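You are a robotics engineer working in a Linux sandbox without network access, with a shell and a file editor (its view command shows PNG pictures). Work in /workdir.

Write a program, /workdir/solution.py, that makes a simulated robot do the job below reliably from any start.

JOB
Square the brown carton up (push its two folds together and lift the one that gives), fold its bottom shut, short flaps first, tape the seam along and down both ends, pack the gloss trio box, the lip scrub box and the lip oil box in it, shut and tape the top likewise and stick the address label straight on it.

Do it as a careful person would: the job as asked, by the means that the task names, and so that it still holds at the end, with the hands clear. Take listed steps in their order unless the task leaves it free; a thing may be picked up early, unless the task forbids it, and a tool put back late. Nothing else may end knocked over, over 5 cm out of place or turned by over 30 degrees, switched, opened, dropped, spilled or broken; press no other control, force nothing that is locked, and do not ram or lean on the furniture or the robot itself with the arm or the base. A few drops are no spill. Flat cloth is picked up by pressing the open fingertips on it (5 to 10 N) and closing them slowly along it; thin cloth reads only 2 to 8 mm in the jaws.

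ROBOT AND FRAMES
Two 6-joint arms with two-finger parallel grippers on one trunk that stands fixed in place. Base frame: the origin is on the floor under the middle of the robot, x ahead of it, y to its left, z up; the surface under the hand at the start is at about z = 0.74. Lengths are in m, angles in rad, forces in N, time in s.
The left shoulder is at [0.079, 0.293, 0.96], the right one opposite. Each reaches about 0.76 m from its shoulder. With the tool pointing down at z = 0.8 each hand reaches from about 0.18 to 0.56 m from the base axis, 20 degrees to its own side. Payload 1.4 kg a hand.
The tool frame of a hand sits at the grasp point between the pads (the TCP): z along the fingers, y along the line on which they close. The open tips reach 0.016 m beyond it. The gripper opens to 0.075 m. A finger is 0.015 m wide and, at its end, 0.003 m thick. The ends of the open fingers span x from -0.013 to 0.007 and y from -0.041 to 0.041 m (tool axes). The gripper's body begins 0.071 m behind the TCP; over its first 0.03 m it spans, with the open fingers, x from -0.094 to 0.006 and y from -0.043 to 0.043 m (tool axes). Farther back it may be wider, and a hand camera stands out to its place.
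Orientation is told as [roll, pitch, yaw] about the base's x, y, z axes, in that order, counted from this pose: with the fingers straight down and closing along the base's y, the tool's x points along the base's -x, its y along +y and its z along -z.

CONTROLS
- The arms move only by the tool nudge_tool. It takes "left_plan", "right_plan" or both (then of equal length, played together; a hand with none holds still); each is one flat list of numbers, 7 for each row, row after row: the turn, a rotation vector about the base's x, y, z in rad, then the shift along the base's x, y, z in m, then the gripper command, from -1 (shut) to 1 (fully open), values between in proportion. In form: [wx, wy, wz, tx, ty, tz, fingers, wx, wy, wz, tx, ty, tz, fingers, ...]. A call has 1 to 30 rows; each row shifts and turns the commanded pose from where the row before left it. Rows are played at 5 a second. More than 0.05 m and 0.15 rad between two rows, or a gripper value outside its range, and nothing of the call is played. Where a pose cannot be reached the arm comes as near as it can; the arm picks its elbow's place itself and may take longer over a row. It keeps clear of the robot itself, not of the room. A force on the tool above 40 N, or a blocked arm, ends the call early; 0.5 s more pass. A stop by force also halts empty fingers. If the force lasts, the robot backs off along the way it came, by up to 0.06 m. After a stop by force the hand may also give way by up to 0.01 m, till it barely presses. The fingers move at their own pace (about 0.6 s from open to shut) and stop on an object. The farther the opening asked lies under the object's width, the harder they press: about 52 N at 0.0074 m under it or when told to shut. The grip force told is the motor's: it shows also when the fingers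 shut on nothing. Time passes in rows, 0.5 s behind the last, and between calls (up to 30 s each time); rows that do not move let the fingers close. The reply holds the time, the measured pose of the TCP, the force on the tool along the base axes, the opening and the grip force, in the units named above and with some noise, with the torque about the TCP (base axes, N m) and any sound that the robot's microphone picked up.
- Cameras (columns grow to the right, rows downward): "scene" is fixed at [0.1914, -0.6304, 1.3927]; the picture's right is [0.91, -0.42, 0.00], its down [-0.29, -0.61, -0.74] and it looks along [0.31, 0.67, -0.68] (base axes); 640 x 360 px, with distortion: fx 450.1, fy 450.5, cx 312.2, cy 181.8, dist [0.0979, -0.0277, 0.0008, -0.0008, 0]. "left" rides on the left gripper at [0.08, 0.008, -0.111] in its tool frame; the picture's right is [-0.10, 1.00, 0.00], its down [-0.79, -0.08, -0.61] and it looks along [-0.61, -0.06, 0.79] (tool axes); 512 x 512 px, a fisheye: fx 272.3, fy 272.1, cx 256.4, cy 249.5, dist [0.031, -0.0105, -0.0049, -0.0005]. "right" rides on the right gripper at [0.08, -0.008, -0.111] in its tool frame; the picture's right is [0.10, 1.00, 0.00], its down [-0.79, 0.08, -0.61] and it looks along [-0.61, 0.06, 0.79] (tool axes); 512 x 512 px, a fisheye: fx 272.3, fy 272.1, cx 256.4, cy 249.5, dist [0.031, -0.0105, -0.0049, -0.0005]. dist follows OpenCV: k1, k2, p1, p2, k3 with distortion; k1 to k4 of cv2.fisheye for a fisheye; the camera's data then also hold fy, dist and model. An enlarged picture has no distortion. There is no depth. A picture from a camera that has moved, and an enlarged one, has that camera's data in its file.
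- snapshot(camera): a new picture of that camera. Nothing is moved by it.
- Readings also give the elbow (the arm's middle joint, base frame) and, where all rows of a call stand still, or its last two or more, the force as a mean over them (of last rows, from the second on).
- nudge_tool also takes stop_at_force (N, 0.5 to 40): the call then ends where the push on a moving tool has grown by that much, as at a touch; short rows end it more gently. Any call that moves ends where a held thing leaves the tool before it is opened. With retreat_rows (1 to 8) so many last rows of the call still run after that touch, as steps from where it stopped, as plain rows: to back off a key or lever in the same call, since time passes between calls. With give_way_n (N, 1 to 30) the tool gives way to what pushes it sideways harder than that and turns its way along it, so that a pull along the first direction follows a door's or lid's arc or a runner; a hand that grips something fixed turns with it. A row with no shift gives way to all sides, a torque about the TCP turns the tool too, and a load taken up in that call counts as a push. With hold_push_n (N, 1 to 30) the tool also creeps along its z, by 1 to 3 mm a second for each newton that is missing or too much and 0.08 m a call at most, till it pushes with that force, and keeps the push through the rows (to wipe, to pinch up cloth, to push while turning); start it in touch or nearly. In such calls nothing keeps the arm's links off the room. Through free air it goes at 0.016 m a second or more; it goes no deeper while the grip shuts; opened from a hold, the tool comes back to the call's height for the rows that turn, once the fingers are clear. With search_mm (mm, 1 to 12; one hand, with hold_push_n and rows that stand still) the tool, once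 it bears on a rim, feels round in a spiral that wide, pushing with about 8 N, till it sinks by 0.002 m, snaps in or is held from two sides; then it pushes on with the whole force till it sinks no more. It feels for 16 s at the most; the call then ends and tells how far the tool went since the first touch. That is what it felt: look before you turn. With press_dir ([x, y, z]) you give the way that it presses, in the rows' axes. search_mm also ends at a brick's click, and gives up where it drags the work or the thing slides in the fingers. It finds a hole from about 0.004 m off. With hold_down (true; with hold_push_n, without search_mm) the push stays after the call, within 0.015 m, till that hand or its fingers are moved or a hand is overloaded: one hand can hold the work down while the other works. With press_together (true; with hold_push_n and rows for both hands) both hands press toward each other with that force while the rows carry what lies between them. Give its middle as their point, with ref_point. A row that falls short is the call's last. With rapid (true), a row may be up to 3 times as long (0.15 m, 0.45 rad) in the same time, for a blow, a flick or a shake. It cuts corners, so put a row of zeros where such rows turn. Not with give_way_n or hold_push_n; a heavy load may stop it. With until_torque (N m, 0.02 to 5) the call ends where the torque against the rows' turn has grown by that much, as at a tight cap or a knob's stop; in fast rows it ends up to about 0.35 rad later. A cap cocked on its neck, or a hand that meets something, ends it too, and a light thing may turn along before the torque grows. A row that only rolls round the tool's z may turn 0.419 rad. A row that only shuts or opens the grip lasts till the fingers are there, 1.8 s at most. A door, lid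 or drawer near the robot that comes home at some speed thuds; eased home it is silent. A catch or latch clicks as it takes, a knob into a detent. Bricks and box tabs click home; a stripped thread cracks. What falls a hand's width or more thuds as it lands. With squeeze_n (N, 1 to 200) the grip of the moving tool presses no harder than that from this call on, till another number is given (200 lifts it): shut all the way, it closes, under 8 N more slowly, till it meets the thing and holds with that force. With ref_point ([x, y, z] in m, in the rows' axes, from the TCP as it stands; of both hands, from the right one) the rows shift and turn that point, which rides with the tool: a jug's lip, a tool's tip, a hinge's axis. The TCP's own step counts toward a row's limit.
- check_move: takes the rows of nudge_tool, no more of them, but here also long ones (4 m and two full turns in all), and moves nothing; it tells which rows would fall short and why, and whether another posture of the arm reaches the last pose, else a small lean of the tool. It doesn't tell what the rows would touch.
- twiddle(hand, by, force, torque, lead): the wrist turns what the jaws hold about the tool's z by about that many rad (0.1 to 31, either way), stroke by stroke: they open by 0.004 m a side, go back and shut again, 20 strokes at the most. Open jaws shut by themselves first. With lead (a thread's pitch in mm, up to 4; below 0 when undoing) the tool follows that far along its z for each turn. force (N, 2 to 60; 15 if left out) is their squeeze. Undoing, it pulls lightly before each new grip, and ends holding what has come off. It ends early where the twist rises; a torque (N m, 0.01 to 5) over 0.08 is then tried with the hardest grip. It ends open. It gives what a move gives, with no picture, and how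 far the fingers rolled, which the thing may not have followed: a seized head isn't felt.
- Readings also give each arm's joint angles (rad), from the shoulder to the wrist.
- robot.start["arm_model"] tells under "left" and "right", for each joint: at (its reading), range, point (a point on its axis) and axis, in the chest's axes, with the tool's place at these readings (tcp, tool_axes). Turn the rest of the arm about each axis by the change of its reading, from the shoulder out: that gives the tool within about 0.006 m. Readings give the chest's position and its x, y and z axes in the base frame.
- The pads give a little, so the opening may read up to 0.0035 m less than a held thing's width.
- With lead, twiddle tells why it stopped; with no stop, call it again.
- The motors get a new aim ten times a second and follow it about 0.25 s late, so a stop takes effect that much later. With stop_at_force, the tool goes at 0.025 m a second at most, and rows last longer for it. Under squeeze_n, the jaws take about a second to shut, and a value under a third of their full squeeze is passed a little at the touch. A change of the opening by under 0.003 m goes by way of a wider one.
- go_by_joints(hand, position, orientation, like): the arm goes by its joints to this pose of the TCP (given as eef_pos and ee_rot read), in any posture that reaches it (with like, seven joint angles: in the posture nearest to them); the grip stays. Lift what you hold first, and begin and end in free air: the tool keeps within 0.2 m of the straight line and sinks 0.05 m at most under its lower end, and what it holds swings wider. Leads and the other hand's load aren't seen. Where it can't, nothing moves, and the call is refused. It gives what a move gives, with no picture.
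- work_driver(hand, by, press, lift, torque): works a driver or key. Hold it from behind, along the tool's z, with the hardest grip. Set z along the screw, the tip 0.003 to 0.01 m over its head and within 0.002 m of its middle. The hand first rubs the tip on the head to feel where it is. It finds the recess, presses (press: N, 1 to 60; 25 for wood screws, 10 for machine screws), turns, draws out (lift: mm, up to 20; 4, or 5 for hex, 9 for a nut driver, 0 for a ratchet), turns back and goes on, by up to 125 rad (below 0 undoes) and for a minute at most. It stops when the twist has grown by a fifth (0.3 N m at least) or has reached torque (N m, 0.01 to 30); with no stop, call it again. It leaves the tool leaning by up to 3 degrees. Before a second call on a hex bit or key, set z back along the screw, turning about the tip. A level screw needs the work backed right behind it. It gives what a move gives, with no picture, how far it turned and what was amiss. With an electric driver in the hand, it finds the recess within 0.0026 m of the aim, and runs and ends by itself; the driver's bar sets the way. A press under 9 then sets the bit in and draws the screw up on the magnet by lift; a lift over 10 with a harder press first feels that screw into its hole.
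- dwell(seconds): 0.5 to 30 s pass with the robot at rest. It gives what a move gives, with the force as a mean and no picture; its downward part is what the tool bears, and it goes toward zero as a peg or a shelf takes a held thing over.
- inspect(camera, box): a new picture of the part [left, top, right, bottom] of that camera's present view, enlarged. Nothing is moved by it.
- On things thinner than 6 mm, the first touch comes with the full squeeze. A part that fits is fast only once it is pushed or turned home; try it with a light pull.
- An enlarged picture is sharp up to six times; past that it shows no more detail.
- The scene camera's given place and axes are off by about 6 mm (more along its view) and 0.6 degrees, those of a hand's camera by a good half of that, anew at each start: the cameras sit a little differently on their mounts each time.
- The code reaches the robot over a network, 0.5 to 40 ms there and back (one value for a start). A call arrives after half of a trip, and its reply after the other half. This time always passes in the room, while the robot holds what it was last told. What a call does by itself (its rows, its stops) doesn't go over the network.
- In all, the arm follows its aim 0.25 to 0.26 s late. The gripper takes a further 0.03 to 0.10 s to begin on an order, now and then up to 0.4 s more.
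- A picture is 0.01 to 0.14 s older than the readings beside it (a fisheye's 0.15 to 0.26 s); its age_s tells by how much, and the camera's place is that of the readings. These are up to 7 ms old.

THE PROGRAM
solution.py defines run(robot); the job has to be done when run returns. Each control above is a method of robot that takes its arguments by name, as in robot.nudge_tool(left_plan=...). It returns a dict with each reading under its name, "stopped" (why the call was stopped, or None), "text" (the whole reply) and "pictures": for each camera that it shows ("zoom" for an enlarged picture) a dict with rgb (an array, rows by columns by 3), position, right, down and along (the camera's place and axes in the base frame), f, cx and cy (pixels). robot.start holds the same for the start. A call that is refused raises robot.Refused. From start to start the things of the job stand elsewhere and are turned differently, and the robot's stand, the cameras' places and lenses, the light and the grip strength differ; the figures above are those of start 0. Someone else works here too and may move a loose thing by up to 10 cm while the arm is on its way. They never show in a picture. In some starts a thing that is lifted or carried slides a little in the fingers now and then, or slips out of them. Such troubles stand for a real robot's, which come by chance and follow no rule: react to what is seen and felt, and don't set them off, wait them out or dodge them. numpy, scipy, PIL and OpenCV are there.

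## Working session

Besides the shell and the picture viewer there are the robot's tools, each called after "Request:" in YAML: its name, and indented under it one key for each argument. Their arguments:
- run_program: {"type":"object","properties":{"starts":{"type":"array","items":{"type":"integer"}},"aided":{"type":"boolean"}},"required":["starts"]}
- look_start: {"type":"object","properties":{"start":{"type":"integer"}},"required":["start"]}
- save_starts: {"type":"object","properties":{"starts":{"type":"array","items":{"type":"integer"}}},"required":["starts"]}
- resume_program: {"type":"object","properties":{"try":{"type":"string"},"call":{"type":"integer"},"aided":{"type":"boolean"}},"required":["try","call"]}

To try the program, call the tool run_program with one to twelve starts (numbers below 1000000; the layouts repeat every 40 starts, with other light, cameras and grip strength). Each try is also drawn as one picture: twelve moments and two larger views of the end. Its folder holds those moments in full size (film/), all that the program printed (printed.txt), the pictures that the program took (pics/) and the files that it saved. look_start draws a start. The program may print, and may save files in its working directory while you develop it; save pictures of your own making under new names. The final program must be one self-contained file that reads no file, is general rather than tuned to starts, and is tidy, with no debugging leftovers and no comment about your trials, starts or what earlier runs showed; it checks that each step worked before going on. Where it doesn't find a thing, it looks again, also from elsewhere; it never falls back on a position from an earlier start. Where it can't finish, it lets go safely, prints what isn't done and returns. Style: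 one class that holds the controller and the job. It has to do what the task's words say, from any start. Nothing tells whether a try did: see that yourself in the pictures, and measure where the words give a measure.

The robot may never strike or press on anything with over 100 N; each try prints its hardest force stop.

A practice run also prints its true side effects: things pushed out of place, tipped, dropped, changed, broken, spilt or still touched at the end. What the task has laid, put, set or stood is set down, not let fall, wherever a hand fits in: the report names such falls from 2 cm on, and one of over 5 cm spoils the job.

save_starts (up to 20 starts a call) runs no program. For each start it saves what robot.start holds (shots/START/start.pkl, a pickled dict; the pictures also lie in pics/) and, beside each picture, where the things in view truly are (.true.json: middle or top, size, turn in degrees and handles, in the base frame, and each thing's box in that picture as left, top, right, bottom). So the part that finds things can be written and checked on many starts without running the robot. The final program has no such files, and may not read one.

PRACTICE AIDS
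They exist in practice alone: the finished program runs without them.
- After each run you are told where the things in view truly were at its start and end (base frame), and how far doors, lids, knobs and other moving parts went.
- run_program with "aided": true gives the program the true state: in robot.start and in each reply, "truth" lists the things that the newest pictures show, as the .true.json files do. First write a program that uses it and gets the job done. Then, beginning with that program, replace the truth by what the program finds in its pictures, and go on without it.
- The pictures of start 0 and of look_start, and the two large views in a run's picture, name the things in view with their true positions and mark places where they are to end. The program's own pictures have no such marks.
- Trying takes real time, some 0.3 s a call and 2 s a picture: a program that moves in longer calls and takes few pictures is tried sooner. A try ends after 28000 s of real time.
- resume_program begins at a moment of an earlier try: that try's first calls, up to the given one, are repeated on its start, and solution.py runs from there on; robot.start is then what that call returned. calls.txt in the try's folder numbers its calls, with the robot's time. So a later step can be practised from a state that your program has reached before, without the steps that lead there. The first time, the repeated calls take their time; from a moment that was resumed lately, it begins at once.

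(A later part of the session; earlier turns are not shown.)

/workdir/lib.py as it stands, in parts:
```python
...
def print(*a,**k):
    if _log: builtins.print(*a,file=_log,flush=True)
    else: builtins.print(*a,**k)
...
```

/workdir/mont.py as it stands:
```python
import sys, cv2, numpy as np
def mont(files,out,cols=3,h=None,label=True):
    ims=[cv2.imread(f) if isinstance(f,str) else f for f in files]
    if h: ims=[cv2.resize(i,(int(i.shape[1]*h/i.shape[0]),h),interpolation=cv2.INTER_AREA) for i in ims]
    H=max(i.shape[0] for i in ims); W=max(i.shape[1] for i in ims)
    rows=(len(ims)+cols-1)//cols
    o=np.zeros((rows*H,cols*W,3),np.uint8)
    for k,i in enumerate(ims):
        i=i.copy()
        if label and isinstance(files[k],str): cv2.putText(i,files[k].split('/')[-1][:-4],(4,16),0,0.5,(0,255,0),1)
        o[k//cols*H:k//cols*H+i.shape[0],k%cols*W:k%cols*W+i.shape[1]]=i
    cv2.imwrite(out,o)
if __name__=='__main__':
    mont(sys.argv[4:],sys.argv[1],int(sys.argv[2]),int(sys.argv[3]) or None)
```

View /workdir/v/a.png

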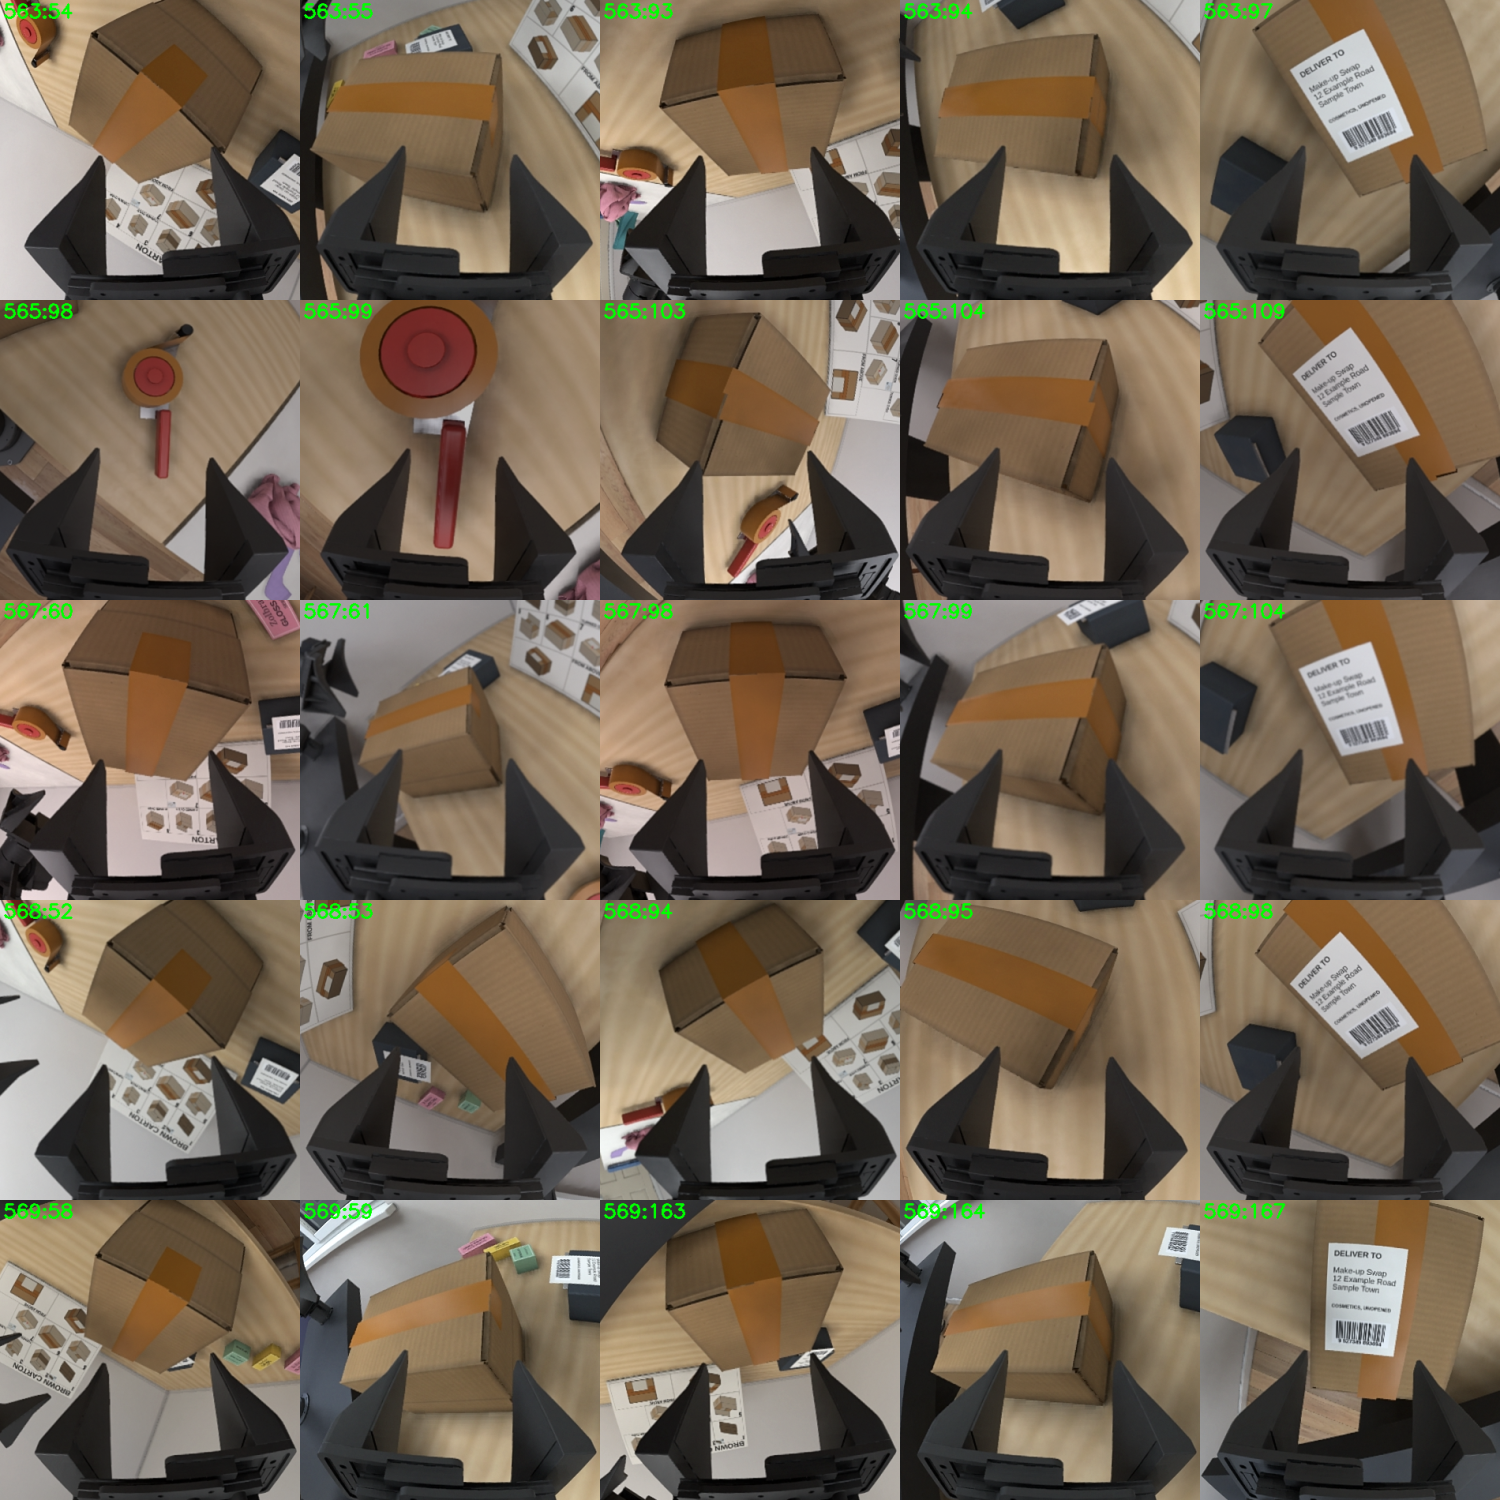

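```bash
cd /workdir; cat > vf.py <<'E'
import glob,cv2,numpy as np,re
from mont import mont
def frac(im,lo,hi):
    return cv2.inRange(cv2.cvtColor(im,cv2.COLOR_BGR2HSV),lo,hi).mean()/255
rows=[];packs=[];extra=[]
for n in (563,565,567,568,569,570,571,572,573,574):
    fs=sorted([f for f in glob.glob(f'runs/067_start{n}/pics/*.png') if 'scene' not in f],key=lambda f:int(f.split('/')[-1].split('_')[0]))
    ims=[cv2.imread(f) for f in fs]
    red=np.array([frac(i,(0,150,60),(5,255,255))+frac(i,(174,150,60),(180,255,255)) for i in ims])*np.array(['right' in f for f in fs])
    g=np.flatnonzero(red>.07); seq=''.join(f.split('_')[-1][0] for f in fs); print(n,g)
    b=g[g<g[0]+15][-1]
    def im(k):
        i=ims[k][20:400,60:440].copy(); i=np.clip(i*(125/np.median(i.max(2))),0,255).astype(np.uint8); cv2.putText(i,f'{n}:{k}',(4,22),0,.8,(0,255,0),2); return i
    rows.append([im(k) for k in (b+3,b+4,g[-1]+3,g[-1]+4,len(fs)-1)])
    k=seq[:g[-1]].rfind('ll'); packs.append(im(k))
    if n==565: extra+=[im(b+3),im(b+4)]
    if n==568: extra+=[im(b+2),im(b+6),im(b+8)]
mont(sum(rows[5:],[]),'v/b.png',5,300); mont(packs+extra,'v/c.png',5,300)
E
python3 vf.py
```

```text
563 [51 90]
565 [ 57  95 100]
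567 [57 95]
568 [49 91]
569 [ 55 160]
570 [53 91]
571 [56 61 97]
572 [52 94]
573 [61 99]
574 [57 93 98]
```

View /workdir/v/b.png

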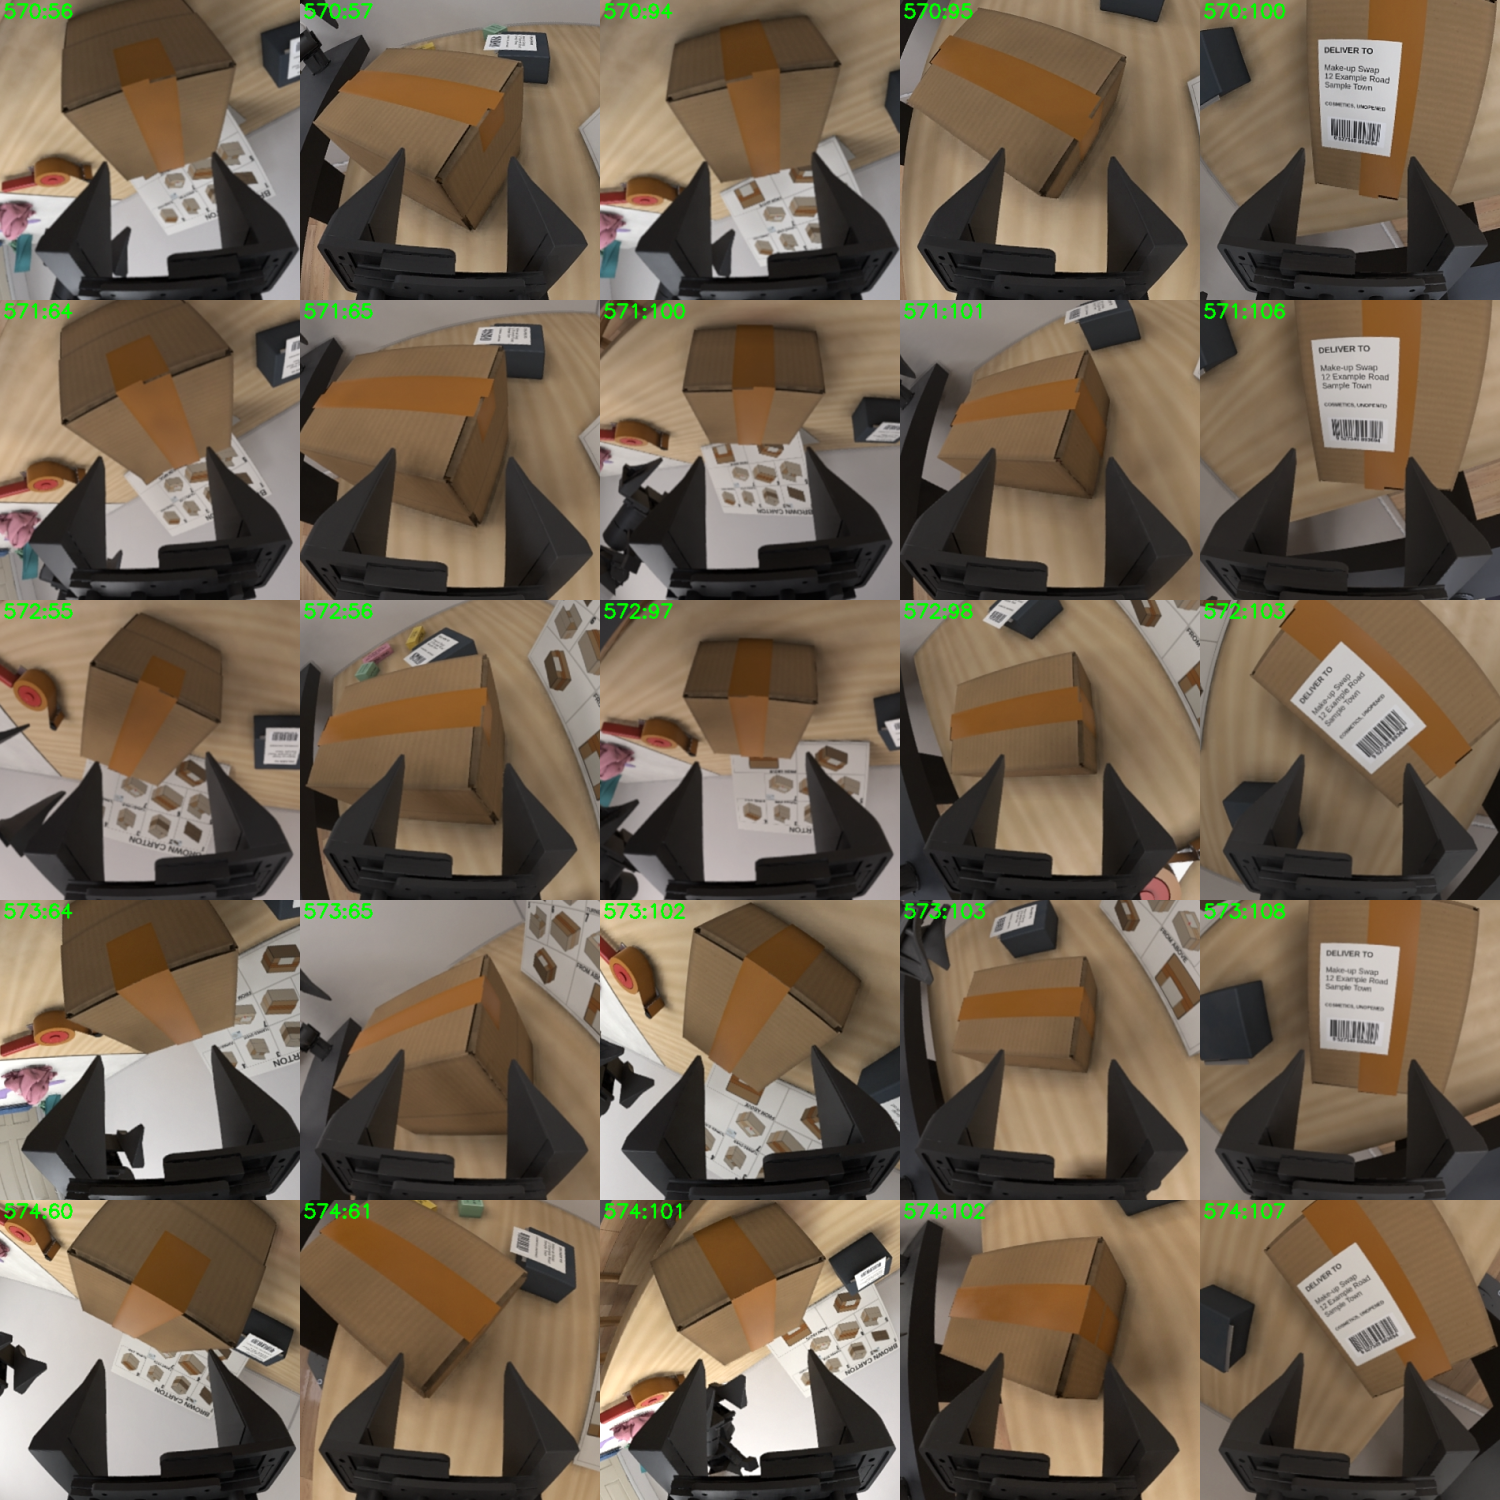

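View /workdir/v/c.png

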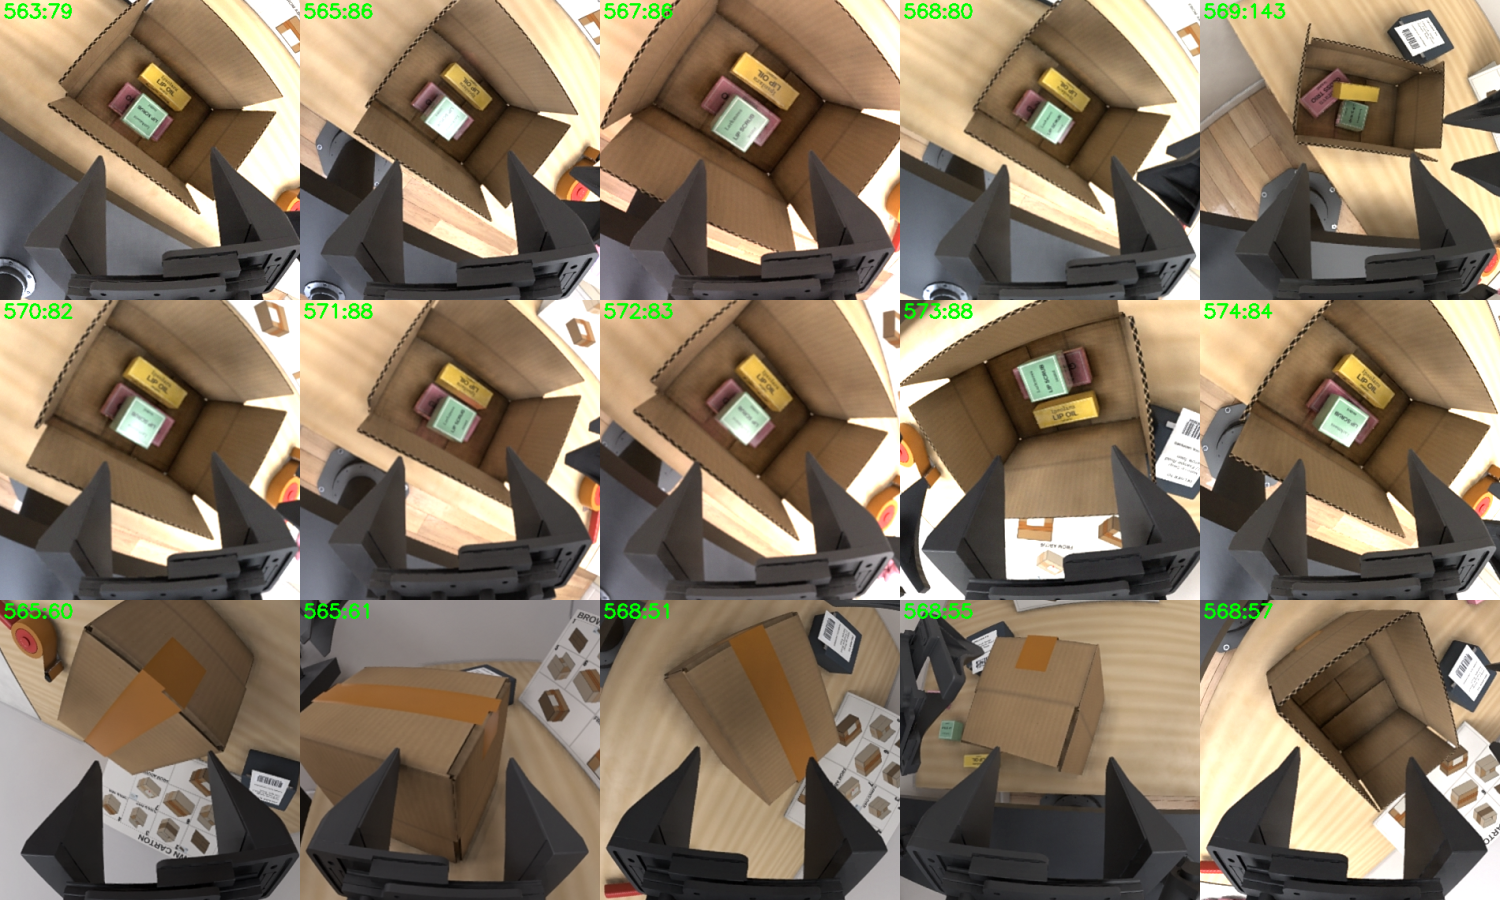

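```bash
cd /workdir; cat > vg.py <<'E'
import glob,cv2,numpy as np
from mont import mont
fs=sorted([f for f in glob.glob('runs/067_start564/pics/*.png') if 'scene' not in f],key=lambda f:int(f.split('/')[-1].split('_')[0]))
ts=[0,0]+[float(l.split()[1]) for l in open('runs/067_start564/calls.txt') if 'snapshot' in l]
print(len(fs),len(ts))
out=[]
for f,t in zip(fs,ts):
    if 1120<t<1620:
        i=cv2.imread(f)[0:420,46:466].copy(); cv2.putText(i,f'{t:.0f}',(4,26),0,.9,(0,255,0),2); out.append(i)
mont(out[:24],'v/a.png',6,240)
E
python3 vg.py; cmp solution.py solution_067.py && echo unchanged; grep -c "" solution.py; grep -n -i "truth\|pickle\|imwrite\|debug\|trial" solution.py
```

```text
162 162
unchanged
2287
```

View /workdir/v/a.png

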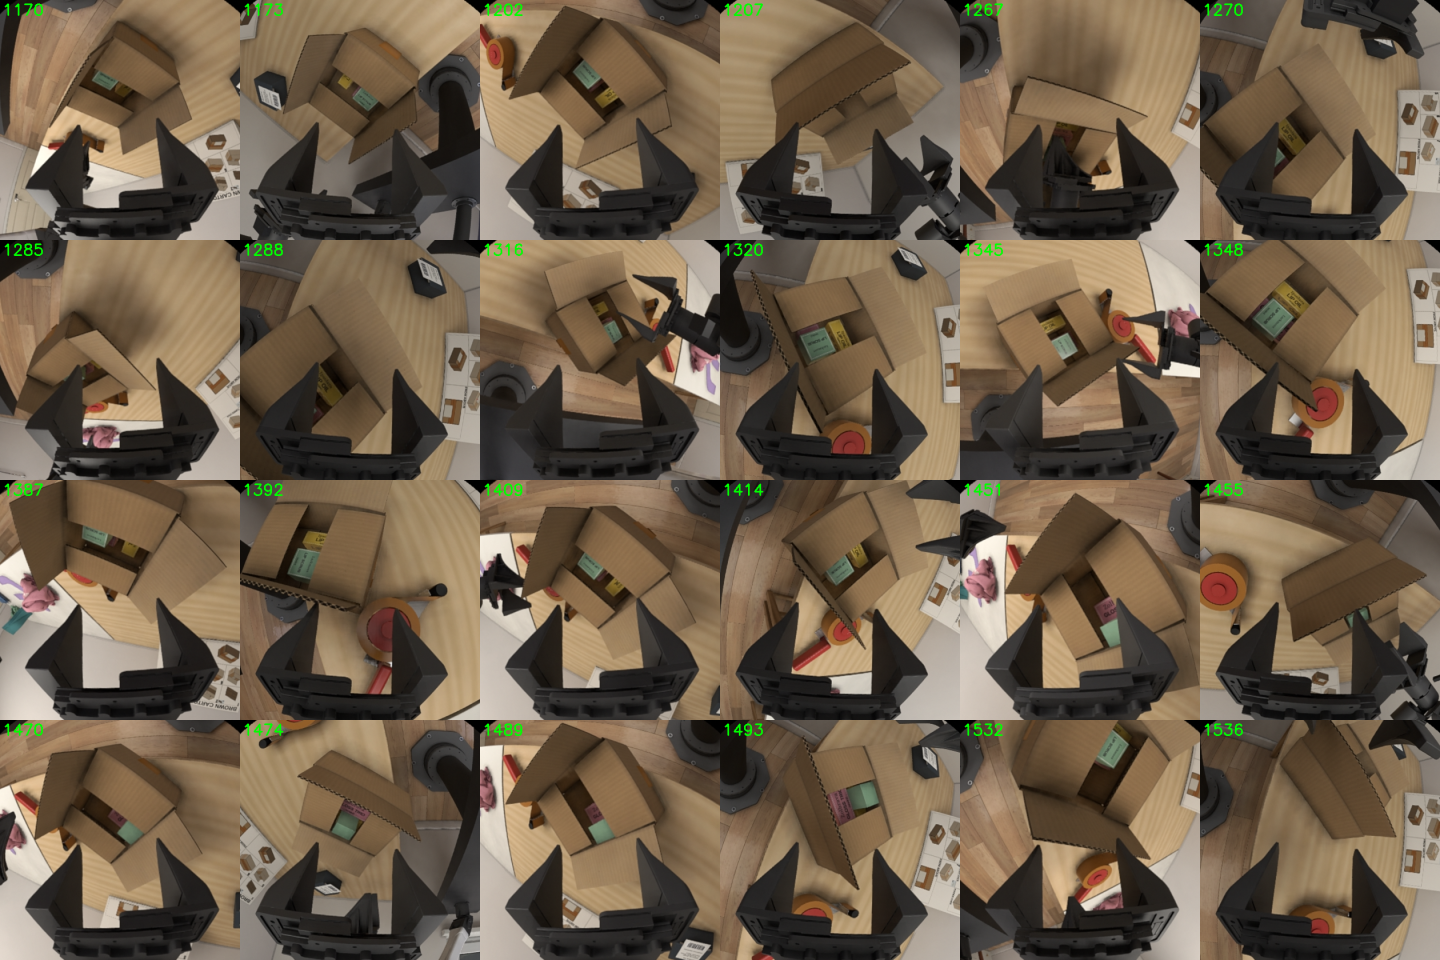

